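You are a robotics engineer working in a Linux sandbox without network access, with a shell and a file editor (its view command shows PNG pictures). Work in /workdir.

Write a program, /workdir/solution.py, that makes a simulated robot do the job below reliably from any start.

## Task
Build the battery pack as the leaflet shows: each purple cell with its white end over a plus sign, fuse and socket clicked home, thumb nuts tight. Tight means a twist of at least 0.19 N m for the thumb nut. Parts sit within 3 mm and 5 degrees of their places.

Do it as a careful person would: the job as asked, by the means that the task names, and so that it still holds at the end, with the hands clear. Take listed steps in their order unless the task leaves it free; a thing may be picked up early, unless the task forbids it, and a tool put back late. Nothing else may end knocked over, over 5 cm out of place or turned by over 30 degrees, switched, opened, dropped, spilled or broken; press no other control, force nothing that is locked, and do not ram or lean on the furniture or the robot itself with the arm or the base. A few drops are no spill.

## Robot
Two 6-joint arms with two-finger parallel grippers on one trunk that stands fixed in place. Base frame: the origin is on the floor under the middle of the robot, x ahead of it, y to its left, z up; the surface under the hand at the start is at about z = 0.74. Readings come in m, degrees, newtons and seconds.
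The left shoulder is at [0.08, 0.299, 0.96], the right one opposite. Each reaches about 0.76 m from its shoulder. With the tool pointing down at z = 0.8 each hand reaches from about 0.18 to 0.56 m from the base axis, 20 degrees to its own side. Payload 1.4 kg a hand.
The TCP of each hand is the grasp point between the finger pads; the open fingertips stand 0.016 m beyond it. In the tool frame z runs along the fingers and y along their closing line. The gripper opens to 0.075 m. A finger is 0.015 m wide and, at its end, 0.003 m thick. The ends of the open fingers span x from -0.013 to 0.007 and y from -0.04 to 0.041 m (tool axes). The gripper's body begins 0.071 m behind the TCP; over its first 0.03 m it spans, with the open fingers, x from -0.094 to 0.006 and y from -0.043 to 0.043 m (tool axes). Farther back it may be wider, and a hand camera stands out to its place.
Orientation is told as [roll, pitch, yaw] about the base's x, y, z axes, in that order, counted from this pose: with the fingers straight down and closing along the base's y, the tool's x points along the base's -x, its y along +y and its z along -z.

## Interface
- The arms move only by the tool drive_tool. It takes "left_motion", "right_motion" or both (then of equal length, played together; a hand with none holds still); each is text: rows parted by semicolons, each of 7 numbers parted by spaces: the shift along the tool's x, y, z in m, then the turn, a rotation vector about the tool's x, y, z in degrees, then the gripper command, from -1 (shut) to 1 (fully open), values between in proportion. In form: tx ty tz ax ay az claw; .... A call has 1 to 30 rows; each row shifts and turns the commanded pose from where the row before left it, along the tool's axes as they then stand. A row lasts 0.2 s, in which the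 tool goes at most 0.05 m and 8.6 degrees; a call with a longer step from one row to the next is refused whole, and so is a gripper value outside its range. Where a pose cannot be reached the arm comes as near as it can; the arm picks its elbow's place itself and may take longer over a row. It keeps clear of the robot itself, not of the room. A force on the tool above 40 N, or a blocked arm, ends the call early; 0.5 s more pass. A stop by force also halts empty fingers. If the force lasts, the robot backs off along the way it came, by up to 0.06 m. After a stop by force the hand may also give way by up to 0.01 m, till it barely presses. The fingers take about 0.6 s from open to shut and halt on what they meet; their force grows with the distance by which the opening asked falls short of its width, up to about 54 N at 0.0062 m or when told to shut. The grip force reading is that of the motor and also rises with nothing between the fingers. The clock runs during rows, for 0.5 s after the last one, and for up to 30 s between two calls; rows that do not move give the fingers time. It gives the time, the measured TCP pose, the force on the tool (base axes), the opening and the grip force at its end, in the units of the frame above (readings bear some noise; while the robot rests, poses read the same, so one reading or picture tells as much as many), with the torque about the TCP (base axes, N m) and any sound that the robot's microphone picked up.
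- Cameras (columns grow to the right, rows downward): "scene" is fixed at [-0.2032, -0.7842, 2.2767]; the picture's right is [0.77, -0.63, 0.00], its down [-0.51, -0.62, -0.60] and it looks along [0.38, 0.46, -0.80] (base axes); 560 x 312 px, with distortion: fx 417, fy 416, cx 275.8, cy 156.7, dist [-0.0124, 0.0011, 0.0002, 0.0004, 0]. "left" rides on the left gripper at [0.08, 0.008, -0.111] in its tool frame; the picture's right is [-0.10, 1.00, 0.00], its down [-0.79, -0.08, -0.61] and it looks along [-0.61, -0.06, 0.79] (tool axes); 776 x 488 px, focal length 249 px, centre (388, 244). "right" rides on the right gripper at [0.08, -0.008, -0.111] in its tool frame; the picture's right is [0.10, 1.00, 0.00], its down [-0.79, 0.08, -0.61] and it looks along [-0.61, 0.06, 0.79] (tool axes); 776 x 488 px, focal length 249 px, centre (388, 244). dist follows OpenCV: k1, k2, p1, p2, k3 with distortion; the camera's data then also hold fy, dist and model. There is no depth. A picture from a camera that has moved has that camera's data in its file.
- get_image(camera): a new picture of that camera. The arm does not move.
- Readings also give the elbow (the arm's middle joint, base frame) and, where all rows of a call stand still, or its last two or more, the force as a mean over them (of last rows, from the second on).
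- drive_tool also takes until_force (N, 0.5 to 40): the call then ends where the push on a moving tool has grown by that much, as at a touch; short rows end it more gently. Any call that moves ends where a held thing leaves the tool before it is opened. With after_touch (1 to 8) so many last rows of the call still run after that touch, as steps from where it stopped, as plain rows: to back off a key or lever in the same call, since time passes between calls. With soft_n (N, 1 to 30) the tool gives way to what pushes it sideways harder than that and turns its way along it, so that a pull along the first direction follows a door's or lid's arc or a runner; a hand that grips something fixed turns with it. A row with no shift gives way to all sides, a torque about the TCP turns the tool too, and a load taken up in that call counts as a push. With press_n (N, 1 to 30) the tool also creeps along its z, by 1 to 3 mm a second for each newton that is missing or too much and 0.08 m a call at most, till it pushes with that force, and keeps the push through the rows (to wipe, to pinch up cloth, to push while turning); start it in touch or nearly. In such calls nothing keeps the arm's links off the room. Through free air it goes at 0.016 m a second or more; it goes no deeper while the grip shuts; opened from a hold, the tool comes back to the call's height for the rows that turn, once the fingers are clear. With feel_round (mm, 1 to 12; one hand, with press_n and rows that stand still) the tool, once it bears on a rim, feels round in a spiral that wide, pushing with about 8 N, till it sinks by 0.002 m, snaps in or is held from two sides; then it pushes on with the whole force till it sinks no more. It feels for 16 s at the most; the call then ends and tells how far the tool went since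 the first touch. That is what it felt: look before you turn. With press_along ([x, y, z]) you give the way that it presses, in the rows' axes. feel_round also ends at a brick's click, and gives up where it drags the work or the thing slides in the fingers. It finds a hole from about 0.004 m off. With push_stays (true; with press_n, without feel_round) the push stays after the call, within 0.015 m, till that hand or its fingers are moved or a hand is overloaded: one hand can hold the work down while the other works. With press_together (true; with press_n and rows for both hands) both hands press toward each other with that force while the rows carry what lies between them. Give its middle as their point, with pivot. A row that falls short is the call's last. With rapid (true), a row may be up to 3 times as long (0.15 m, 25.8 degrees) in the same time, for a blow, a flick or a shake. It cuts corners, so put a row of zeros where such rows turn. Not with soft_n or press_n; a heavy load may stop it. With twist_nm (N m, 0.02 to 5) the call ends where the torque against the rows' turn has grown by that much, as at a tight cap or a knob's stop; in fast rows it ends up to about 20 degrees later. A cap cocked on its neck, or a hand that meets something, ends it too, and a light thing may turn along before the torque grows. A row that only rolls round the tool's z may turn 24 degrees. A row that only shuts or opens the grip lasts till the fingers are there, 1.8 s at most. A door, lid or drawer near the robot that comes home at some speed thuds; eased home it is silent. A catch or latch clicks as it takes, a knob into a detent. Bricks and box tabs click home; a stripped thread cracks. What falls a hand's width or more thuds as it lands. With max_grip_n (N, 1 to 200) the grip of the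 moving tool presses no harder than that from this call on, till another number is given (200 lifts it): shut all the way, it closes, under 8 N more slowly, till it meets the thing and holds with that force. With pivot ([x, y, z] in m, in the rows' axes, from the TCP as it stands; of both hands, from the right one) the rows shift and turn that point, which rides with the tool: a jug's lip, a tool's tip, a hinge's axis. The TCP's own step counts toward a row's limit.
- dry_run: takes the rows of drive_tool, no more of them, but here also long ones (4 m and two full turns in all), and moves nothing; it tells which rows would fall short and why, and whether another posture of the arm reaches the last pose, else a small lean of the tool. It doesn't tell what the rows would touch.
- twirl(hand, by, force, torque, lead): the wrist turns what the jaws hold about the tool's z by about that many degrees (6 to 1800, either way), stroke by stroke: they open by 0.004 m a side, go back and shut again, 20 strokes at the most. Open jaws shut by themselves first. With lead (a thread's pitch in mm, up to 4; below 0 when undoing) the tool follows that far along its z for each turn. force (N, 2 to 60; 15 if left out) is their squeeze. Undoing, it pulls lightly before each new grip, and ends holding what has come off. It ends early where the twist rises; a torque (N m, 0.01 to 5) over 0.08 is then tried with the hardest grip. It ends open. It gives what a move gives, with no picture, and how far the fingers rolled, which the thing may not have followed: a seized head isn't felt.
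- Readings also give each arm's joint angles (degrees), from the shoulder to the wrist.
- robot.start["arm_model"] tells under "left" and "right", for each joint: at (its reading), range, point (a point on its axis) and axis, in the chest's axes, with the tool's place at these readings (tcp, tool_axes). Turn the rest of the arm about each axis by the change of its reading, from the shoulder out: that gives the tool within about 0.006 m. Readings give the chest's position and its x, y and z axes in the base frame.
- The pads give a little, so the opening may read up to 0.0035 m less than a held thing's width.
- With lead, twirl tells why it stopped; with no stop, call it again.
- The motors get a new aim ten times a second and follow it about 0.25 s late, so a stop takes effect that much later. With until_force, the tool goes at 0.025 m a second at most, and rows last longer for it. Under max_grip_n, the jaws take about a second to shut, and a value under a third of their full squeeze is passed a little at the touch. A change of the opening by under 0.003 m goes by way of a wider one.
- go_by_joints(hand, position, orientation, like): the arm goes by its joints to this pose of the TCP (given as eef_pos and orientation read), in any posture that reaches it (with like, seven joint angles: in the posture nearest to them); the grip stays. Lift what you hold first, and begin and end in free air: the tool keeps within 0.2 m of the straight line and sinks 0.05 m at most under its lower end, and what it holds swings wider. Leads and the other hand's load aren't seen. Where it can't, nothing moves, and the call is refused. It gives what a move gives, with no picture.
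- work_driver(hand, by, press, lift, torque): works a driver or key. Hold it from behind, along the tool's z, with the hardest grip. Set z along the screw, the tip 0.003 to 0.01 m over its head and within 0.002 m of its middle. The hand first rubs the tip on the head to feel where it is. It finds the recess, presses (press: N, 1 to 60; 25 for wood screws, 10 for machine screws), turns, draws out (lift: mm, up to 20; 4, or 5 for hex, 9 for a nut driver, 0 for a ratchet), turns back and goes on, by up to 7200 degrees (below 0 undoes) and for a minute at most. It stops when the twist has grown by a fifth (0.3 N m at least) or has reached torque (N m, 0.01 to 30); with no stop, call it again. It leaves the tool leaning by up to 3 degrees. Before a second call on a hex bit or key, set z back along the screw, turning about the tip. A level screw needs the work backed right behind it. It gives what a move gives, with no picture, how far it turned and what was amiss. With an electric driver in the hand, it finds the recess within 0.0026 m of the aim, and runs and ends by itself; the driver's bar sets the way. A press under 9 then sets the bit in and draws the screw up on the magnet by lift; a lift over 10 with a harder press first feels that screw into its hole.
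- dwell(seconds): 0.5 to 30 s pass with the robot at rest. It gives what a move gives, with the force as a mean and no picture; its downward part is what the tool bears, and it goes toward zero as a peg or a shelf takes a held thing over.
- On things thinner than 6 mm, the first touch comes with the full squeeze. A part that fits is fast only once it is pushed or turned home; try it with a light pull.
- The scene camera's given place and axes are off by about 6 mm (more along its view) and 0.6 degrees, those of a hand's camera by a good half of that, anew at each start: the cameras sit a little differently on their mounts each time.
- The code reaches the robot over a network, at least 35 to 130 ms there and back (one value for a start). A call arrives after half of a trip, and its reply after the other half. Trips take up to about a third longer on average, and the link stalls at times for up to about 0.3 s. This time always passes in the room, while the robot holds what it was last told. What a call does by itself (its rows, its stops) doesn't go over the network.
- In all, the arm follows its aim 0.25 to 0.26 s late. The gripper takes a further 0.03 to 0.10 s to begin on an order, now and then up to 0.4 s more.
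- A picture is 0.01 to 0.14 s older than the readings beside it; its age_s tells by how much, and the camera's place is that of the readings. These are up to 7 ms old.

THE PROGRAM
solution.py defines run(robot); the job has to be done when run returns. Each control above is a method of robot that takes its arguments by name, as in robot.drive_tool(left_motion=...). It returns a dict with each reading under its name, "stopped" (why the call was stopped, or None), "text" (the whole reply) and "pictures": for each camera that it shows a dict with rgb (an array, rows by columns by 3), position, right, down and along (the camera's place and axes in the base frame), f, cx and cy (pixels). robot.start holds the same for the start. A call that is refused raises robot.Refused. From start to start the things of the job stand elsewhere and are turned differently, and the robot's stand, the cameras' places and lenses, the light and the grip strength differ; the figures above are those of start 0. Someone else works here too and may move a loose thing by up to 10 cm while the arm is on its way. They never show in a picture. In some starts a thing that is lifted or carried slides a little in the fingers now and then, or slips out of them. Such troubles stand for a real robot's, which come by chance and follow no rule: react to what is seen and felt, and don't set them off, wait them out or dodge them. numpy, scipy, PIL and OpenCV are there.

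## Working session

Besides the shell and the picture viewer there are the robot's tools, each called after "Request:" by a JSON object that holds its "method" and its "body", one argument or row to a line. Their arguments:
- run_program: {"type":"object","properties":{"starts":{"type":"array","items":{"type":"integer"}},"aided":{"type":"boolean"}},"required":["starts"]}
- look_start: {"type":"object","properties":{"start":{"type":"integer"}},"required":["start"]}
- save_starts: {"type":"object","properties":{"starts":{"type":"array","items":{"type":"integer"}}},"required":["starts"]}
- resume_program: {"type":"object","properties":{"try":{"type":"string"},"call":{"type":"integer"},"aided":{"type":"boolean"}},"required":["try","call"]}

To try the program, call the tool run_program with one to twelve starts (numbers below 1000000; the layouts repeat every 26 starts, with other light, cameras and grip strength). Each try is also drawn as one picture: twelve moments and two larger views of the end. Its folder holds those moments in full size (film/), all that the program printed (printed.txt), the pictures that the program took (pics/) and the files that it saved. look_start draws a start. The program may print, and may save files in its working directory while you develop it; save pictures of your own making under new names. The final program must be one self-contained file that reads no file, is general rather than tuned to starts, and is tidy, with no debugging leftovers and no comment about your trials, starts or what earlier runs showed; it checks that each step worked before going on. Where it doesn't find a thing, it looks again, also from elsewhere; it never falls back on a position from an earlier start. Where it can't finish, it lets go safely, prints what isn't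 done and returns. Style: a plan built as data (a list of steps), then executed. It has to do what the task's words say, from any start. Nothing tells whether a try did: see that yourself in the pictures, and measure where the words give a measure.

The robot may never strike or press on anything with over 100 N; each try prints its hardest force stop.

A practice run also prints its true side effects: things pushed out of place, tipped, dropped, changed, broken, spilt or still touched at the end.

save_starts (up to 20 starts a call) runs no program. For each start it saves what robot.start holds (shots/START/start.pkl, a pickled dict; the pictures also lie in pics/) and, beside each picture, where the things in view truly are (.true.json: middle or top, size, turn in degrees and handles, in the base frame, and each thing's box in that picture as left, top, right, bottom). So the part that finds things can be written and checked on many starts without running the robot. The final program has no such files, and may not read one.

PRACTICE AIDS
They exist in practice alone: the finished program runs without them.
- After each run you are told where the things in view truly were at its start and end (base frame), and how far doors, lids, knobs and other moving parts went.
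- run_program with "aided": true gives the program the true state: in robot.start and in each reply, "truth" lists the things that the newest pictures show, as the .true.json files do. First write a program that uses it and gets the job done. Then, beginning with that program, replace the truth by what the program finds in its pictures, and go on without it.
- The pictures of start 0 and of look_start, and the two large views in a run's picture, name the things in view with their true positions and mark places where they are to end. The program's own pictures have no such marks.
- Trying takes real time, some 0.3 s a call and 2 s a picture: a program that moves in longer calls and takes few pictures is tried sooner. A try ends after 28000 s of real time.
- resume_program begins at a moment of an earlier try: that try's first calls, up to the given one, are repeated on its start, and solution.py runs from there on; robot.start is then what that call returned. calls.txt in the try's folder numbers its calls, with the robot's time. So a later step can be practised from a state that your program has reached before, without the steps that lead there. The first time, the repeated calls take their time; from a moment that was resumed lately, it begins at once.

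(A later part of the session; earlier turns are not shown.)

```bash
cd /workdir/dev/src; cat d_*.py e_*.py
```

```text
from b_arm import *  # dev
from c_vision import *  # dev

# ---------------------------------------------------------------- the hand

# Friction leaves each joint so many degrees behind its aim.
DEAD_BANDS = np.array([0.05, 0.3, 0.1, 0.5, 0.45, 0.5])
FULL_GAP = 75.0
TIP = 16.0
# Sections of a finger: tool z, front x, outer and inner face counted from half the gap.
FINGER_SECTIONS = ((TIP, -5.4, 2.74, 0.13), (2, -18, 5.24, 0.13), (-11, -29.8, 7.63, 0.96),
                   (-40, -56.4, 19.84, 2.88), (-54, -72, 28, 3.0))
FINGER_BACK = 5.65
FINGER_CORNERS = 16


def hand_shape(gap):
    solids = [box((-94, 3), (-42, 42), (-66, -85), "hand", 0),
              box((-80, -7), (-39, 39), (-85, -104), "hand", 0),
              rod(2, (-43, 0), 31, (-100, -210), "hand", 0)]
    for side in (1, -1):
        for k in range(4):
            corners = [(x, side * (gap / 2 + y), z) for z, front, outer, inner in FINGER_SECTIONS[k:k + 2]
                       for x, y in ((front, inner), (FINGER_BACK, inner), (FINGER_BACK, outer), (front, inner + 1.5))]
            edges = [(0, 4), (2, 6)] * (k < 3) + [(0, 1), (1, 2), (2, 3), (3, 0)] * (k == 0)
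            solids.append(hull(corners, "hand", edges, 1.5))
        solids.append(box((-80, 7), (0, side * (gap / 2 + 29)), (-54, -72), "hand", 0))
    return Shape(solids)


@functools.lru_cache(maxsize=64)
def hand_points(gap):
    """Points on the hand and its camera, the fingers' corners last; a fourth column has the room that each needs."""
    points = [grid(np.linspace(-95, 8, 6), np.linspace(-43, 43, 5), (-58, -100)),
              grid((-78, -35, 7), (-gap / 2 - 29, gap / 2 + 29), (-54, -72)),
              grid((70, 95), (-20, 0, 20), (-104, -132)), grid((20, 45), (-15, 15), -116),
              grid((-75, -43, -11), (-31, 0, 31), (-140, -190))]
    corners = []
    for side in (1, -1):
        rings = [[(x, side * (gap / 2 + y), z) for x, y in (
            (front, inner), (FINGER_BACK, inner), (FINGER_BACK, outer), (front / 2, 0.8 * outer), (front, inner + 1.5))]
            for z, front, outer, inner in FINGER_SECTIONS]
        corners += [np.array(ring)[[2, 4]] for ring in rings[:4]]
        points += [rings[0], along(*rings[0][:2], 2.5)[0], along(rings[0][2], rings[0][4], 2.5)[0]]
        for step, lower, upper in zip((2.5, 4, 8, 12), rings, rings[1:]):
            points += [along(a, b, step)[0] for a, b in zip(lower, upper)]
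    points = np.vstack(points + corners)
    return np.c_[points, 0.04 * np.hypot(points[:, 0], points[:, 2] - TIP)]


def reported_camera(picture):
    axes = Rotation.from_matrix(np.array([picture[k] for k in ("right", "down", "along")]).T).as_matrix()
    return pose(np.array(picture["position"]) * 1000 - BENCH_Z * Z, axes)


class Arm:
    """One arm. Its poses are true poses: the readings, corrected by the calibration.

    goal: where the joints are meant to be. aim: what the motors are told for that. drag: on which side of its
    dead band each joint is, from -1 to 1. lag: what else keeps them off their aim. error: the move that takes
    the scene to where this arm, as it stands, sees it."""

    def __init__(self, robot, side):
        self.robot, self.side = robot, side
        self.sign = 1 if side == "left" else -1
        self.model = Kinematics(robot.start, side)
        self.offsets, self.give, self.base = np.zeros(6), USUAL_GIVE, np.eye(4)
        self.clicks = 0
        self.read(robot.start)
        self.told_mount = inv(self.model.forward(self.joints)) @ reported_camera(robot.start["pictures"][side])
        self.mount, self.balance, self.sharpness = self.told_mount, np.ones(3, np.float32), 1.0
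        self.goal, self.aim, self.drag, self.lag = self.joints, self.joints, np.zeros(6), np.zeros(6)
        self.error = np.eye(4)
        self.opening, self.astray = FULL_GAP, False

    def read(self, reply):
        name = self.side + "_"
        axes = Rotation.from_euler("xyz", reply[name + "orientation"], degrees=True).as_matrix()
        told = pose(np.array(reply[name + "eef_pos"]) * 1000 - BENCH_Z * Z, axes) @ POINTING_DOWN
        self.joints = self.model.inverse(told)
        self.gap = reply[name + "finger_gap"] * 1000
        self.force = np.array(reply[name + "wrist_force"])
        self.moment = np.array(reply[name + "moment"])
        self.stopped = reply["stopped"] or ("out of reach" if "out of reach" in reply["text"] else None)
        self.clicks += "snap" in reply["text"] or "click" in reply["text"]
        extra = [l for l in reply["text"].split("\n") if not l.startswith(("left_", "right_", "chest", "clock", "left joints allow", "right joints allow"))]  # dev
        if self.stopped or extra: log("    TEXT", self.stopped, "|", extra)  # dev

    def tool_at(self, joints):
        return self.base @ self.model.forward(joints + self.offsets + self.give * self.model.weight_torques(joints))

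    def joints_for(self, tools):
        joints = self.model.inverse(inv(self.base) @ tools) - self.offsets
        return joints - self.give * self.model.weight_torques(joints)

    @property
    def tool(self):
        return self.tool_at(self.joints)

    @property
    def meant(self):
        return self.tool_at(self.goal)

    def send(self, aims, **options):
        """Plays one row for each joint aim. Tells whether they all ran."""
        tools = self.model.forward(np.vstack([self.aim, aims]))
        claw = np.clip(2 * self.opening / FULL_GAP - 1, -1, 1)
        rows = [" ".join(f"{v:.6f}" for v in (*step[:3, 3] / 1000, *np.degrees(rotvec(step)), claw))
                for step in inv(tools[:-1]) @ tools[1:]]
        for first in range(0, len(rows), 30):
            motion = {self.side + "_motion": "; ".join(rows[first:first + 30])}
            self.read(self.robot.drive_tool(**motion, **options))
            if self.stopped or "press_n" in options:
                self.goal, self.aim, self.drag, self.astray = self.joints, self.joints, np.zeros(6), True
                return False
        self.aim = aims[-1]
        return True

    def play(self, goals, **options):
        """Takes the joints through one goal a row, aiming beyond each by their dead bands."""
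        aims, side = [], self.drag
        for goal in goals:
            side = np.clip(side + (goal - self.goal) / 0.08, -1, 1)
            self.goal, self.drag = goal, self.drag + np.clip(side - self.drag, -0.7, 0.7)
            aims.append(goal + self.lag + DEAD_BANDS * self.drag)
        return self.send(aims, **options)

    def get_bearings(self):
        """Rows are steps from the last aim. After a stop, this sets that aim anew; the hand must be in free air."""
        tool = self.model.forward(self.joints)
        angles = Rotation.from_matrix((tool @ POINTING_DOWN)[:3, :3]).as_euler("xyz", degrees=True)
        aim = self.joints
        with contextlib.suppress(self.robot.Refused):
            self.read(self.robot.go_by_joints(hand=self.side, orientation=angles.tolist(),
                                              position=((tool[:3, 3] + BENCH_Z * Z) / 1000).tolist()))
            self.goal, self.aim, self.drag, self.astray = aim, aim, np.zeros(6), False

    def follow(self, waypoints, pace=30.0, **options):
        """Goes through joint waypoints, at some `pace` mm a row at most, starting and ending smoothly."""
        corners = np.vstack([self.goal, waypoints])
        fine = np.vstack([np.linspace(a, b, 8, endpoint=False) for a, b in zip(corners, corners[1:])] + [corners[-1]])
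        tools = self.model.forward(fine)
        steps = inv(tools[:-1]) @ tools[1:]
        turns = np.degrees(Rotation.from_matrix(steps[:, :3, :3]).magnitude())
        rows = np.maximum(np.linalg.norm(steps[:, :3, 3], axis=1) / pace, turns / min(7.5, pace / 3))
        rows = np.r_[0, np.cumsum(rows + 1e-9)]
        count = int(np.ceil(rows[-1])) + 4
        speeds = np.minimum(1, (np.minimum(np.arange(count), np.arange(count)[::-1]) + 0.5) / 3.5)
        marks = np.cumsum(speeds) / speeds.sum() * rows[-1]
        return self.play(np.array([np.interp(marks, rows, column) for column in fine.T]).T, **options)

    def glide(self, target, pace=8.0, **options):
        """Goes straight to a tool pose."""
        start = self.meant
        tools = [nudged(start, share * difference(target, start)) for share in np.linspace(0.1, 1, 10)]
        return self.follow(self.model.clip(self.joints_for(np.array(tools))), pace, **options)

    def learn_lag(self, trust):
        """After a free move: notes how far the joints stay from their goal."""
        self.lag = self.lag + trust * (self.goal - self.joints)

    def bear_down(self, force, **options):
        self.send([self.aim] * 3, press_n=force, press_along=(-self.tool[2, :3]).tolist(), **options)

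    def grip(self, opening, **options):
        self.opening = opening
        return self.send([self.aim], **options)

    def look(self):
        picture = self.robot.get_image(camera=self.side)["pictures"][self.side]
        view = View(picture, None)
        view.arm, view.gap = self, self.gap
        view.joints = self.model.inverse(reported_camera(picture) @ inv(self.told_mount))
        self.situate(view)
        return view

    def situate(self, view):
        view.camera = self.tool_at(view.joints) @ self.mount
        view.balance = self.balance
        view.riders = [(hand_shape(view.gap), inv(self.mount))]
from c_vision import *  # dev

# ---------------------------------------------------------------- the housing
# Its frame: the origin under the middle of its jig, x toward the blue wall, y toward the cell bay.

JIG_LIFT = 2.0
FLOOR = 7.6
CELL_YS = 118.2 - 22.22 * np.arange(8)
PLUS_SIDES = (1, 1, -1, -1, 1, 1, -1, -1)
STUDS = grid((27.25, -27.25), (144.1, -144.1))


def housing_shape():
    solids = [box((-58.4, 58.4), (-176.2, 176.2), (0, 3), "base", 6),
              box((-40, 40), (-131, 130.9), (3, FLOOR), "floor", 0),
              box((-42.9, 42.9), (139.1, 157.2), (3, 41.4), "plastic", 3),
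              box((-42.9, 42.9), (-157.2, -131), (3, 41.4), "plastic", 3),
              box((-42.9, 42.9), (130.9, 139.1), (3, 26.5), "plastic"),
              box((-40, 40), (-54.7, -50), (FLOOR, 26.5), "plastic"),
              box((-40, 40), (-58.3, -54.7), (FLOOR, 34.8), "plastic"),
              box((0, 4.9), (-124.8, -64.6), (FLOOR, 19.5), "plastic"),
              box((-36.4, -8), (-80, -74.7), (FLOOR, 20.3), "ink", 2),
              box((-36.4, -8), (-74.5, -69.2), (FLOOR, 20.3), "ink", 2),
              box((-40, -19.6), (-91.4, -89.2), (FLOOR, 23.8), "plastic", 2),
              box((-40, -19.6), (-118.3, -116.1), (FLOOR, 23.8), "plastic", 2),
              box((-21.8, -19.6), (-118.3, -89.2), (FLOOR, 23.8), "plastic", 2)]
    for s, paint in ((1, "blue"), (-1, "red")):
        solids += [box((s * 40.9, s * 42.9), (-131, 130.9), (3, 29.7), "plastic", 5),
                   box((s * 39.8, s * 41), (-131, 130.9), (3, 28.2), "plastic", 0),
                   box((s * 40.9, s * 43), (-50, 130.9), (26.9, 29.8), paint, 5),
                   box((s * 39.7, s * 39.8), (-50, 130.9), (20.6, 28), paint, 5),
                   box((s * 10.8, s * 42.9), (130.9, 139.1), (26.5, 41.5), "plastic", 3),
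                   box((s * 10.8, s * 40), (-54.7, -50), (26.5, 34.7), "plastic", 3),
                   box((-50, 50), (s * 158, s * 169.5), (3, 15.1), "ink")]
        solids += [box((s * 43.5, s * 55), (t * 133.7, t * 158), (3, 15.1), "ink") for t in (1, -1)]
    solids += [rod(2, stud, 2.95, (41.4, 59), "steel", 2) for stud in STUDS]
    for y in (-68.3, -120.6):
        solids += [rod(2, (31, y), 4.8, (FLOOR, 19.5), "plastic", 2), rod(2, (31, y), 1.8, (19.5, 27), "plastic", 0)]
    solids += [box((-32.4, 32.4), (y - 1.2, y + 1.2), (FLOOR, 17.4), "plastic", 5)
               for y in np.r_[CELL_YS + 11.11, CELL_YS[-1] - 11.11]]
    for y, s in zip(CELL_YS, PLUS_SIDES):
        solids += [box((s * 4.2, s * 31), (y - 7.9, y + 7.9), (FLOOR, FLOOR + 0.1), "ink", 3),
                   box((s * 8.4, s * 18.9), (y - 1.2, y + 1.2), (FLOOR, FLOOR + 0.15), "white", 2.5),
                   box((s * 12.4, s * 14.8), (y - 5.3, y + 5.3), (FLOOR, FLOOR + 0.2), "white", 2.5)]
    return Shape(solids)


HOUSING = housing_shape()
HOUSING_PATTERN = (
    (2, (RED,), 30, grid(-42, np.arange(-46, 128, 8))),
    (-1, (RED,), 30, grid((-42, -54, -30), np.arange(-130, -55, 10))),
    (1, (GREY, PALE), 41, grid((-36, -12, 12, 36), (-150, -137, 143, 152))),
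    (1, (BLACK, DARK), 14, np.vstack([grid(np.arange(-45, 46, 15), (-164, 164)), grid(-50, (-150, -140, 140, 150))])),
    (1, (BLACK, DARK), 8, np.array([(s * x, y) for y, s in zip(CELL_YS, PLUS_SIDES) for x in (22, 27)])),
    (-1, (BENCH,), 20, grid((-30, 0, 25), np.arange(-150, 151, 30))))


# ---------------------------------------------------------------- the parts
# Each has its origin in its middle, and its axes as they are when it sits in the housing.

UPRIGHT = np.eye(4)
HALF_TURNS = (UPRIGHT, turn(Z, 180))


class Kind:
    """A kind of thing.

    rests: the ways it can lie on the bench. twins: the turns that leave it the same.
    likenesses: the turns that leave it looking much the same. holds: where fingers can take it,
    as (closing axis, width, how far the fingertips pass the points, points)."""

    def __init__(self, name, solids, rests=(UPRIGHT,), twins=(UPRIGHT,), likenesses=(UPRIGHT,),
                 holds=(), unseen=(), spin=None):
        self.name, self.shape, self.body = name, Shape(solids), Shape(solids + list(unseen))
        self.rests = [shift(z=-apply(rest, self.body.corners)[:, 2].min()) @ rest for rest in rests]
        self.twins, self.likenesses, self.holds, self.spin = np.array(twins), likenesses, holds, spin
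        self.tint = PAINTS[solids[0].paint][1][0]
        self.size = np.ptp(self.body.corners, axis=0)

    def skin(self):
        """Points on the surface, with a fourth column for the room that they need."""
        points = np.vstack([self.body.corners, self.body.points[::2]])
        points = points[np.unique(np.round(points / 3), axis=0, return_index=True)[1]]
        return np.c_[points, np.zeros(len(points))]

    def pattern(self, rest):
        """What the overhead maps show of it, and around it, when it lies that way."""
        corners = apply(rest, self.shape.corners)
        low, high = corners.min(0), corners.max(0)
        step = 2.0 if self.size.max() < 100 else 4.0
        spots = grid(*[np.arange(a - 12.3, b + 12, step) for a, b in zip(low[:2], high[:2])])
        eye = inv(rest) @ shift(z=2000)
        reach, solid, _ = self.shape.cast(eye[:3, 3], np.c_[spots, np.full(len(spots), -2000)] @ eye[:3, :3].T)
        on, paints = np.isfinite(reach), self.shape.paints[solid]

        def entry(weight, tints, chosen, height):
            points = np.random.default_rng(0).permutation(spots[chosen])[:30]
            return weight, tints, 6 * round(height / 6 + 0.3), points

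        entries = []
        for paint in dict.fromkeys(self.shape.paints):
            chosen = on & (paints == paint)
            if not entries and chosen.sum() < 4:
                entries.append(entry(1, (self.tint,), on, high[2] / 2))
            elif chosen.sum() >= 4 and PAINTS[paint][1][0] != UNSEEN:
                height = np.median(2000 * (1 - reach[chosen]))
                entries.append(entry(0.4 if entries else 1, PAINTS[paint][1][:1], chosen, height))
        apart = cKDTree(spots[on]).query(spots)[0]
        around = (apart > 4) & (apart < 11)
        ground = tuple({BENCH, PALE, BLACK} - {self.tint})
        return entries + [entry(-0.5, (self.tint,), around, entries[0][2] - 2), entry(0.4, ground, around, 0)]


def plate(paint, tabs, strips):
    solids = [box((-2.6, 2.6), (-89.6, 89.6), (-16, 16), paint)]
    solids += [box((-2.7, 2.7), (y - 4.2, y + 4.2), (0, 16.1), "steel", 3) for y in tabs]
    solids += [box((-2.75, 2.75), strip, (-13, 0.5), "steel") for strip in strips]
    return Kind(paint + " plate", solids, rests=(UPRIGHT, turn(Y, 90)), twins=HALF_TURNS,
                holds=[(X, 5.2, 5, grid(0, np.arange(-78, 79, 26), 11.5)),
                       (Z, 32, 1.5, grid((-0.5, 0.5), np.arange(-60, 61, 30), 0))])


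BLUE_PLATE = plate("blue", (-44.4, 44.4), ((-86, -2.8), (2.8, 86)))
RED_PLATE = plate("red", (-66.7, 0, 66.7), ((-86.2, -47.3), (-41.7, 41.7), (47.3, 86.2)))
CELL = Kind(
    "cell",
    [rod(0, (0, 0), 9.2, (-32.6, 20), "purple"), rod(0, (0, 0), 9.2, (20, 32.6), "white"),
     rod(0, (0, 0), 6.6, (-32.6, -32.7), "slate")],
    rests=(UPRIGHT, turn(Y, -90), turn(Y, 90)), twins=turn(X, np.arange(-32, 33, 8)), likenesses=HALF_TURNS, spin=X,
    holds=[(Y, 18.4, 4.5, grid((0, -9, 9, -18, 18, -26, 26), 0, 0)), (X, 65.3, 4, grid(0, 0, 0))])
BAR = Kind(
    "bar", [box((-10, 10), (-96.3, 96.3), (-6.9, 6.9), "slate")],
    rests=(UPRIGHT, turn(Y, 90)), twins=(*HALF_TURNS, turn(X, 180), turn(Y, 180)),
    holds=[(X, 20, 5, grid(0, np.arange(-72, 73, 24), (-1.5, 1.5))),
           (Z, 14, 4, grid((-3, 3), np.arange(-48, 49, 24), 0))])
FUSE = Kind(
    "fuse",
    [box((-12.9, 12.9), (-4.2, 4.2), (-3.7, 14.8), "orange", 2),
     *(box((s * 3, s * 10.3), (-0.65, 0.65), (-14.8, -3.7), "steel", 2) for s in (1, -1))],
    rests=(turn(X, 90), turn(X, 180), turn(Y, 90)), twins=HALF_TURNS,
    likenesses=[shift(z=5.6) @ flip @ shift(z=-5.6) for flip in turn(Y, np.array([0, 90, 180, 270]))],
    holds=[(X, 26.2, 3.5, grid(0, (0, -1.5, 1.5), (5, 8))), (Y, 8.4, 4, grid(0, 0, (7, 10))),
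           (Z, 30, 2, grid((-6.5, 6.5), 0, 0))])
SOCKET = Kind(
    "socket",
    [box((-7.9, 7.9), (-11, 11), (-15.9, 15.9), "yellow", 2),
     hull([(*corner, z) for z in (15, 16) for corner in ((-6, 0), (4, 6), (4, -6))], "ink", ((3, 4), (4, 5), (5, 3)), 1),
     *(rod(0, (y, -6.2), 2.3, (-8, -8.1), "ink") for y in (-3.8, 3.8))],
    rests=(UPRIGHT, turn(Y, 90), turn(X, 90)), likenesses=(*HALF_TURNS, turn(X, 180), turn(Y, 180)),
    holds=[(Y, 22.2, 4, grid(0, 0, (0, 7, 11))), (X, 16, 4, grid(0, 0, (0, 7, 11))), (Z, 31.8, 4, grid(0, 0, 0))])
BOARD = Kind(
    "board",
    [box((-19, 19), (-32, 32), (-10, -8.4), "green", 3), box((-10.5, 9.5), (-12, 12), (-8.4, 9.8), "steel", 2),
     *(rod(2, (13, y), 2.7, (-8.4, -8.3), "hole", 1.5) for y in (-26, 26)),
     *(box(x, y, (-8.4, -7), "ink", 2) for x, y in (
         ((-14, -4), (18, 28)), ((0, 4), (19, 25)), ((-14.7, -9), (-24, -18)), ((-5.7, 0), (-24, -18))))],
    likenesses=HALF_TURNS, holds=[(Y, 24, 4.5, grid(-0.5, 0, (1, 4))), (X, 20, 4.5, grid(-0.5, 0, (1, 4)))])
LID = Kind(
    "lid",
    [box((-7.1, 7.1), (-48.8, 48.8), (-2.2, 18.3), "ink", 3),
     *(rod(2, stud, 7.1, (-6.5, -3), "white", 1.5) for stud in STUDS),
     *(rod(2, stud, 3.6, (-3, -2.9), "hole", 1.5) for stud in STUDS)],
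    unseen=[box((-43.5, 43.5), (-157, 157), (-6.5, -3.2), "hole", 12),
            *(box((s * 40.5, s * 43.5), (-129, 129), (-18.5, -6.5), "hole", 12) for s in (1, -1))],
    twins=HALF_TURNS, holds=[(X, 16.5, 5, grid(0, (0, -18, 18, -36, 36), 8))])
NUT = Kind(
    "nut",
    [rod(2, (0, 0), 12.4, (-2.2, 7.5), "brass", 2), rod(2, (0, 0), 6.5, (-7.5, -2.2), "brass", 2),
     rod(2, (0, 0), 3.1, (7.5, 7.6), "bore", 2), rod(2, (0, 0), 3.1, (-7.6, -7.5), "bore", 2)],
    rests=(UPRIGHT, turn(X, 180), turn(X, 90)), twins=turn(Z, np.arange(0, 360, 10)), spin=Z,
    holds=[(Y, 25.5, 5, grid(0, 0, (3, 5))), (Y, 24, 5, grid((-4.5, 4.5), 0, (3, 6)))])
MAT = Kind(
    "mat",
    [box((-71, 71), (-99, 99), (0, 6), "ink", 6), box((23, 54), (-16.5, -5.5), (6, 19.5), "slate", 3),
     *(box((15, 60), (y - 3, y + 3), (6, 12.5), "slate", 3) for y in (42, 78))], likenesses=HALF_TURNS)
TRAY = Kind(
    "tray",
    [box((-81, 81), (-87.5, 87.5), (0, 4), "ink", 6),
     *(box((-78, 78), (y - 2.2, y + 2.2), (4, 7), "slate", 8) for y in (-72, -54, -30, -12, 12, 30, 54, 72))],
    likenesses=(UPRIGHT, turn(Z, 90)))
RACK = Kind("rack", [box((-22.5, 22.5), (-70, 70), (-21, -16), "base", 8),
                     *(box((s * 3.2, s * 6.5), (-65, 65), (-16, -7.5), "base", 8) for s in (1, -1))])
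CASE = Kind("housing", HOUSING.solids)
```

```bash
cd /workdir/dev/src; cat f_*.py g_*.py h_*.py
```

```text
from d_hand import *  # dev
from e_parts import *  # dev

# ---------------------------------------------------------------- calibration

EDGE_NOISE = 1.0


def moved_to(information, origin, pivot):
    """The information of a nudge about `origin`, for a nudge about `pivot`."""
    lever = np.eye(6)
    lever[:3, 3:] = np.cross(origin - pivot, np.eye(3))
    return lever.T @ information @ lever


def measure_mount(arm, views):
    """Finds from the fingers' outlines how the camera sits on the hand; gives how well it is known."""
    prior = stiffness(3.5, 0.4)

    def finger_edges(mount, reach):
        found = []
        for view in views:
            bare = copy.copy(view)
            bare.camera, bare.riders = np.eye(4), []
            edges = Edges(bare, hand_shape(view.gap), inv(mount))
            edges.search(inv(mount), reach)
            found.append(edges)
        return found

    def settle(mount):
        for reach in (7, 4, 2.5, 1.5):
            found = finger_edges(mount, reach)
            for scale in (0.8 * reach, 0.5 * reach, 0.5 * reach):
                hand, told = inv(mount), arm.told_mount[:3, :3]
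                terms = [edges.equations(hand, scale) for edges in found]
                lever = np.eye(6)
                lever[:3, 3:] = np.cross(hand[:3, 3], np.eye(3))
                lever = -lever @ np.kron(np.eye(2), told.T)
                information = lever.T @ sum(t[0] for t in terms) @ lever / EDGE_NOISE ** 2 + prior
                pull = lever.T @ sum(t[1] for t in terms) / EDGE_NOISE ** 2 + prior @ difference(arm.told_mount, mount)
                mount = nudged(mount, np.linalg.solve(information, pull))
        return sum(edges.support(inv(mount)) for edges in found), mount, information

    starts = [arm.told_mount @ shift(x, y) for x, y in ((0, 0), (4, 0), (-4, 0), (0, 5), (0, -5))]
    _, arm.mount, information = max(map(settle, starts), key=lambda result: result[0])
    return information


def fit_housing(view, guess, enough):
    """The housing's pose in one view. Its ribs repeat, so other guesses are tried till the fit is good enough."""
    fits = []
    for x, y in ((0, 0), (0, 11), (0, -11), (0, 24), (0, -24), (10, 0), (-10, 0)):
        fits.append(Fit([view], HOUSING, guess @ shift(x, y), stiffness(12, 3), reaches=(7, 4, 2.5, 1.5), most=450))
        if fits[-1].share > enough or fits[0].count < 250:
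            break
    return max(fits, key=lambda fit: fit.share)


class Calibration:
    """The housing's pose and each arm's errors, such that they explain all sightings of the housing."""

    WOBBLE = np.linalg.inv(stiffness(0.6, 0.1))

    def __init__(self, arms, mount_information, housing):
        self.arms, self.housing = arms, housing
        self.sightings, self.shares = {arm: [] for arm in arms}, {arm: [] for arm in arms}
        self.first_housing, self.first_mounts = housing, {arm: arm.mount for arm in arms}
        blocks = [stiffness(np.array([50, 50, 0.01]), np.array([0.001, 0.001, 10]))]
        for arm in arms:
            blocks += [np.diag(OFFSET_SPREAD ** -2.0), np.diag(GIVE_SPREAD ** -2.0), mount_information[arm],
                       stiffness(np.array([1.5, 1.5, 5]), np.array([0.3, 0.3, 0.01]))]
        self.prior = block_diag(*blocks)
        self.values = np.zeros(len(self.prior))

    def adopt(self, values):
        self.housing = nudged(self.first_housing, values[:6])
        for arm, own in zip(self.arms, values[6:].reshape(-1, 4, 6)):
            arm.offsets, arm.give = own[0], USUAL_GIVE + own[1]
            arm.mount = nudged(self.first_mounts[arm], own[2])
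            arm.base = nudged(shift(*arm.model.foot), own[3]) @ shift(*-arm.model.foot)

    def add(self, view, fit):
        information = moved_to(fit.information / EDGE_NOISE ** 2, fit.pose[:3, 3], view.camera[:3, 3])
        spread = np.linalg.inv(information + stiffness(100, 30)) + self.WOBBLE
        view.sighting = inv(fit.pose) @ view.camera, self.WOBBLE @ np.linalg.inv(spread)
        self.sightings[view.arm].append((view.joints, view.sighting[0], np.linalg.cholesky(np.linalg.inv(spread)).T))
        self.shares[view.arm].append(fit.share)
        view.arm.sharpness = np.median(self.shares[view.arm])
        self.solve()

    def take(self, views):
        """Adds the views that show the housing, those from postures like known ones first; sets all their cameras."""
        def strangeness(view):
            return min(np.abs(view.joints - sighting[0]).max() for sighting in self.sightings[view.arm])

        for _ in range(2):
            waiting = [view for view in views if not view.sighting]
            while waiting:
                view = waiting.pop(np.argmin([strangeness(view) for view in waiting]))
                self.situate(view)
                if (view.tints_at(apply(self.housing, grid(0, range(-150, 151, 50), 20))) != UNSEEN).sum() > 1:
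                    fit = fit_housing(view, self.housing, view.arm.sharpness * 0.85)
                    note("   take", view.arm.side, fit.share, fit.count, difference(fit.pose, self.housing) * [1, 1, 1, 57, 57, 57])  # dev
                    if fit.share > view.arm.sharpness * 0.8 and fit.support > 130:
                        self.add(view, fit)
        for view in views:
            self.situate(view)

    def misses(self, arm):
        joints, cameras, roots = map(np.array, zip(*self.sightings[arm]))
        return np.einsum("nij,nj->ni", roots, difference(arm.tool_at(joints) @ arm.mount, self.housing @ cameras))

    def solve(self):
        for _ in range(2):
            normal, pull = self.prior.copy(), -self.prior @ self.values
            for number, arm in enumerate(self.arms):
                if not self.sightings[arm]:
                    continue
                own = np.r_[0:6, 6 + 24 * number:30 + 24 * number]
                trials = []
                for change in np.vstack([np.eye(len(self.values))[own] * 1e-4, np.zeros(len(self.values))]):
                    self.adopt(self.values + change)
                    trials.append(self.misses(arm))
                miss = trials[-1]
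                size = (miss ** 2).sum(1, keepdims=True)
                weight = 1 / np.sqrt(1 + size / max(15, 2 * np.median(size), size[-1, 0] * (len(size) < 4)))
                jacobian = ((np.array(trials[:-1]) - miss) * weight).reshape(len(own), -1) / 1e-4
                normal[np.ix_(own, own)] += jacobian @ jacobian.T
                pull[own] -= jacobian @ (miss * weight).ravel()
            self.values = self.values + np.linalg.solve(normal, pull)
            self.adopt(self.values)

    def situate(self, view):
        """Sets the view's camera pose from the calibration and from what the view itself shows of the housing."""
        view.arm.situate(view)
        if view.sighting:
            camera, gain = view.sighting
            view.camera = nudged(view.camera, gain @ difference(self.housing @ camera, view.camera))
from f_calib import *  # dev

# ---------------------------------------------------------------- the scene and ways through it

# The hands keep ahead of the robot's stand, which has this front and top, and of its trunk.
STAND_X, STAND_Z, TRUNK_X = 168.0, 133.0, 100.0
WHOLE_BENCH = (130, -750), (800, 520)
TALLEST_PART = 42.0


class Trouble(Exception):
    """A step went wrong."""


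class Stuck(Exception):
    """Trying again won't help."""


class Thing:
    """A thing on the bench. Its score tells how well it has been seen there; `sure`, that it needs no closer look."""

    def __init__(self, kind, at):
        self.kind, self.pose, self.score, self.sure, self.failures = kind, at, 0.0, False, 0

    @property
    def place(self):
        return self.pose[:3, 3]

    def bounds(self):
        middle = apply(self.pose, self.kind.body.bounds.mean(0))
        half = np.abs(self.pose[:3, :3]) @ self.kind.size / 2
        return middle - half, middle + half

    def distance(self, points):
        return self.kind.body.distance(apply(inv(self.pose), points))


class Scene:
    """What stands on the bench: things of known shape, and a map of the heights of all else."""

    def __init__(self):
        self.things, self.area, self.corner, self.heights, self.bare = [], None, None, None, None

    def chart(self, views, least_height):
        """Maps the bench's edges, the tall things that stand around, and how far it is bare round each spot."""
        def square(cells):
            return np.ones((cells, cells), np.uint8)

        overhead = Overhead(views, *WHOLE_BENCH, 5.0)
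        heights = np.full((len(overhead.x), len(overhead.y)), 300, np.float32)
        for level, view in itertools.product((160, 120, 90, 60, 30, 0), views):
            bench = (overhead.layer(view, level) == BENCH).astype(np.uint8)
            heights[cv2.morphologyEx(bench, cv2.MORPH_OPEN, square(5)) > 0] = level
        heights[overhead.share((BLACK, PURPLE), 0) > 0.6] = 0
        bare = (overhead.share((BENCH,), 0) > 0.6).astype(np.uint8)
        wide = cv2.morphologyEx(bare, cv2.MORPH_OPEN, square(4))
        front, left = np.flatnonzero(wide.sum(1) > 15)[0], np.flatnonzero(wide.sum(0) > 8)[-1]
        heights[:front + 8], heights[:, left - 6:] = 0, 0
        for thing in self.things:
            cells = np.column_stack(overhead.cells(apply(thing.pose, thing.kind.body.corners))[::-1])
            cv2.fillConvexPoly(heights, cv2.convexHull(cells.astype(np.int32)), 0)
        heights = cv2.morphologyEx(heights * (heights > 60), cv2.MORPH_OPEN, square(11))
        self.heights = np.maximum(cv2.morphologyEx(heights, cv2.MORPH_CLOSE, square(13)), least_height)
        self.bare = overhead.step * cv2.distanceTransform(np.pad(bare[1:-1, 1:-1], 1), cv2.DIST_L2, 3)
        self.area, self.corner = Overhead([], *WHOLE_BENCH, overhead.step), (overhead.x[front], overhead.y[left])

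    def around(self, place, reach, skip=()):
        """The shapes and poses of the things near a place."""
        return [(thing.kind.shape, thing.pose) for thing in self.things
                if thing not in skip and thing.kind not in (MAT, TRAY)
                and np.linalg.norm(np.clip(place, *thing.bounds()) - place) < reach]

    def on_bench(self, place):
        return place[0] > self.corner[0] and place[1] < self.corner[1]

    def ground(self, place):
        """The height of the bench, or of the mat or tray on it."""
        return max([0.0] + [thing.kind.body.solids[0].corners[:, 2].max() for thing in self.things
                            if thing.kind in (MAT, TRAY) and thing.distance([[*place[:2], thing.place[2] + 2]])[0] < 0])

    def clearance(self, frames, points, skip=(), enough=15.0, floor=0.0):
        """For each frame: the room that points riding on it have, beyond what they need."""
        frames = np.reshape(frames, (-1, 4, 4))
        world = (points[:, :3] @ frames[:, :3, :3].transpose(0, 2, 1) + frames[:, None, :3, 3]).astype(np.float32)
        ahead, high = world[..., 0], world[..., 2]
        room = np.minimum(high - floor, np.maximum(ahead - STAND_X, np.minimum(high - STAND_Z, ahead - TRUNK_X)))
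        if self.area:
            room = np.minimum(room, high - self.heights[self.area.cells(world)])
        room = (room - points[:, 3]).min(1, initial=enough)
        frame, point = np.nonzero((high < 75 + enough) & (room > -3)[:, None])
        world = world[frame, point]
        for thing in self.things:
            if thing not in skip:
                low, high = thing.bounds()
                near = np.flatnonzero(((world > low - enough - 8) & (world < high + enough + 8)).all(1))
                for batch in np.array_split(near, len(near) // 4000 + 1) if len(near) else ():
                    distance = thing.distance(world[batch])
                    np.minimum.at(room, frame[batch], distance - points[point[batch], 3])
        return room

    def raised(self, arm, joints, height):
        """Joints with the tool at least at that height; it is drawn in where the arm is too short."""
        tool = arm.tool_at(joints)
        rise = max(height - tool[2, 3], 0)
        inward = unit((arm.model.foot - tool[:3, 3]) * [1, 1, 0])
        options = arm.joints_for(np.array([shift(*rise * (Z + k * inward)) @ tool for k in (0, 0.15, 0.3, 0.6)]))
        return arm.model.clip(options[np.argmax(np.minimum(arm.model.slack(options), 1))])

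    def way(self, arm, goal, points, skip=()):
        """The lowest joint waypoints to the goal that keep the points clear of all things, also of unseen parts."""
        start = arm.goal
        best = None
        for height in (0, 55, 70, 85, 100, 120, 145, 180, 220):
            corners = [self.raised(arm, start, height), self.raised(arm, goal, height)]
            count = int(np.abs(corners[1] - corners[0]).max() / 1.5) + 2
            room = self.clearance(arm.tool_at(np.linspace(*corners, count)), points, skip, floor=TALLEST_PART - 12).min()
            if best is None or room > best[0]:
                best = room, corners
            if room >= 12:
                break
        room, corners = best
        if room < 0:
            raise Trouble("there is no free way for the %s arm" % arm.side)
        rising = [self.raised(arm, start, z) for z in np.arange(arm.tool_at(start)[2, 3], height, 25)[1:]]
        sinking = [self.raised(arm, goal, z) for z in np.arange(arm.tool_at(goal)[2, 3], height, 25)[1:]]
        return np.array(rising + corners + sinking[::-1] + [goal])

    def viewpoints(self, arm, target, spots):
        """Free joint poses in which the target lies at one of the spots of the tool's frame."""
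        bearing = heading(target - arm.model.foot)
        turns = np.array([tool_pose(target, bearing + yaw, forward)
                          for yaw in range(-100, 101, 20) for forward in (-15, 0, 15, 30, 42, 54)])
        tools = np.concatenate([turns @ shift(*-np.array(spot, float)) for spot in spots])
        joints = arm.joints_for(tools)
        good = np.flatnonzero(arm.model.slack(joints) > 5)
        good = good[self.clearance(tools[good], hand_points(FULL_GAP), floor=TALLEST_PART - 18) >= 14]
        return joints[good], tools[good] @ arm.mount
from g_scene import *  # dev

# ---------------------------------------------------------------- finding things


def quality(fit):
    return np.sqrt(fit.share * fit.agreement) * min(1.0, fit.count / 40)


def best_views(views, place, count):
    """Views that show a place from near by, and from different sides."""
    views = [view for view in views if view.tints_at(place) != UNSEEN]
    ways = np.array([view.camera[:3, 3] - place for view in views]).reshape(-1, 3)
    cost = np.log(np.linalg.norm(ways, axis=1)) + 1.5 * np.maximum(0.75 - unit(ways)[:, 2], 0)
    chosen = []
    while len(chosen) < min(count, len(views)):
        chosen.append(cost.argmin())
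        cost += 0.5 * np.exp(-np.sum((unit(ways) - unit(ways[chosen[-1]])) ** 2, 1) / 0.2)
        cost[chosen[-1]] = np.inf
    return [views[i] for i in chosen]


def tipped_by(kind, at, rest):
    """The turn, as a rotation vector, that would bring the thing to lie in that way."""
    ups = (at @ kind.twins)[:, :3, :3] @ rest[2, :3]
    up = ups[ups[:, 2].argmax()]
    return unit(np.cross(up, Z) + 1e-9 * X) * np.arccos(np.clip(up[2], -1, 1))


def squared_up(kind, at):
    """The pose with a round thing's free turn taken out, and made level if it nearly is."""
    if kind.spin is not None:
        options = at @ turn(kind.spin, np.arange(0, 360, 0.5))
        at = options[(20 * options[:, 2, 2] + options[:, 0, 0] + 20 * options[:, 2, 0] * (kind is NUT)).argmax()]
    tip = min((tipped_by(kind, at, rest) for rest in kind.rests), key=np.linalg.norm)
    return nudged(at, np.r_[0, 0, 0, tip]) if np.linalg.norm(tip) * kind.size.max() < 2.2 else at


def locate(scene, thing, views, mm=8.0, degrees=8.0, doubt=True, rise=4.0, lean=None):
    """The best fit of a thing near its pose. In doubt, it may also be tipped, or turned so that it looks alike.

    The fit's score also asks that the thing rests on something, and favours its usual way of lying."""
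    kind = thing.kind
    others = scene.around(thing.place, 40 + kind.size.max() / 2, [thing])
    lean = lean or (degrees if kind.holds else 0.3)
    prior = stiffness(np.array([mm, mm, rise if kind.holds else 1.5]), np.array([lean, lean, degrees]))

    def attempt(at):
        fit = Fit(views, kind.shape, at, prior, others, (4.5, 3, 1.5), 160 if len(views) > 2 else 300, 1.6 * mm)
        skin = apply(fit.pose, kind.skin[:, :3])
        gap = min([skin[:, 2].min()] + [other.distance(skin).min() for other in scene.things if other is not thing])
        fit.score = quality(fit) / (1 + (max(gap - 3, -4 - gap, 0) / 8) ** 2)
        fit.score *= 1 if np.linalg.norm(tipped_by(kind, fit.pose, kind.rests[0])) < 1 else 0.9
        return fit

    best = attempt(thing.pose)
    if doubt and best.score > 0.15:
        fits = [best] + [attempt(best.pose @ other) for other in kind.likenesses[1:]]
        note("    alike", kind.name, np.round([fit.score for fit in fits], 2).tolist())  # dev
        best = max(fits, key=lambda fit: fit.score)
        if 0.3 < best.score < 0.6 and kind.size.max() < 100:
            tipped = [attempt(nudged(best.pose, np.r_[0, 0, 2, 0.3 * axis])) for axis in (X, -X, Y, -Y)]
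            best = max([best] + tipped, key=lambda fit: fit.score)
    best.pose = squared_up(kind, best.pose)
    return best


def clash(thing, others):
    """Whether one of the others, of the same colour, is where the thing would be."""
    kind = thing.kind
    core = apply(thing.pose, np.outer((0, -0.3, 0.3), kind.size * (kind.size == kind.size.max())) + 2 * Z)
    return any(other.kind.tint == kind.tint and bool(other.kind.holds) == bool(kind.holds)
               and other.distance(core).min() < 0.5 for other in others)


def guesses(scene, overhead, kind, count, levels=(0,)):
    """Things of a kind as the overhead maps suggest them, the likeliest first.

    Levels above zero are heights on the housing at which a thing may have come to lie."""
    small, rated = kind.size.max() < 100, []
    for (k, rest), level in itertools.product(enumerate(kind.rests), levels):
        pattern = [(weight, tints, height + level, points) for weight, tints, height, points in kind.pattern(rest)]
        for match, at in overhead.search(pattern, np.arange(0, 360, 8 if small else 3), count + (15 if small else 80), 16):
            under = [thing.kind for thing in scene.things
                     if thing.kind in (MAT, TRAY, CASE) and thing.distance(at[None, :3, 3] + 3 * Z)[0] < 6]
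            if match > 0.3 and scene.on_bench(at[:3, 3]) and (not level or CASE in under):
                mistakable = kind.tint in (BLACK, DARK) and bool(under)
                rated.append((match - 0.25 * (k > 0) - 0.3 * mistakable,
                              shift(z=level or scene.ground(at[:3, 3])) @ at @ rest))
    return [Thing(kind, at) for _, at in sorted(rated, key=lambda entry: -entry[0])]


def plain_score(kind):
    """The score from which a thing is plainly there."""
    return 0.7 if kind.size.max() < 100 else 0.55


def rate(scene, views, things, count):
    """Fits guessed things to the views, till `count` of them are plainly there. Gives those that it has fitted."""
    scored, plain = [], []
    for thing in things:
        best = best_views(views, thing.place, 5)
        if best and not clash(thing, scene.things + plain):
            fit = locate(scene, thing, best)
            thing.pose, thing.score = fit.pose, fit.score
            scored.append(thing)
            note("  ", thing.kind.name, fit.share, fit.agreement, fit.score, fit.count, fit.pose[:3, 3].round())  # dev
            if fit.score > plain_score(thing.kind) and not clash(thing, plain):
                plain.append(thing)
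            if len(plain) == count or len(scored) == 2 * count + 5:
                break
    return scored


def find(scene, overhead, wanted):
    """Adds to the scene what it lacks and the overhead maps show; `wanted` tells how many there are of each kind."""
    def lacking(kind):
        return wanted[kind] - sum(thing.kind is kind for thing in scene.things)

    scored = [thing for kind in filter(lacking, wanted)
              for thing in rate(scene, overhead.views, guesses(scene, overhead, kind, wanted[kind]), lacking(kind))]
    for thing in sorted(scored, key=lambda thing: -thing.score):
        if thing.score > 0.38 and lacking(thing.kind) and not clash(thing, scene.things):
            thing.sure = thing.score > 0.75 and thing.kind not in (FUSE, SOCKET, BOARD)
            scene.things.append(thing)
```

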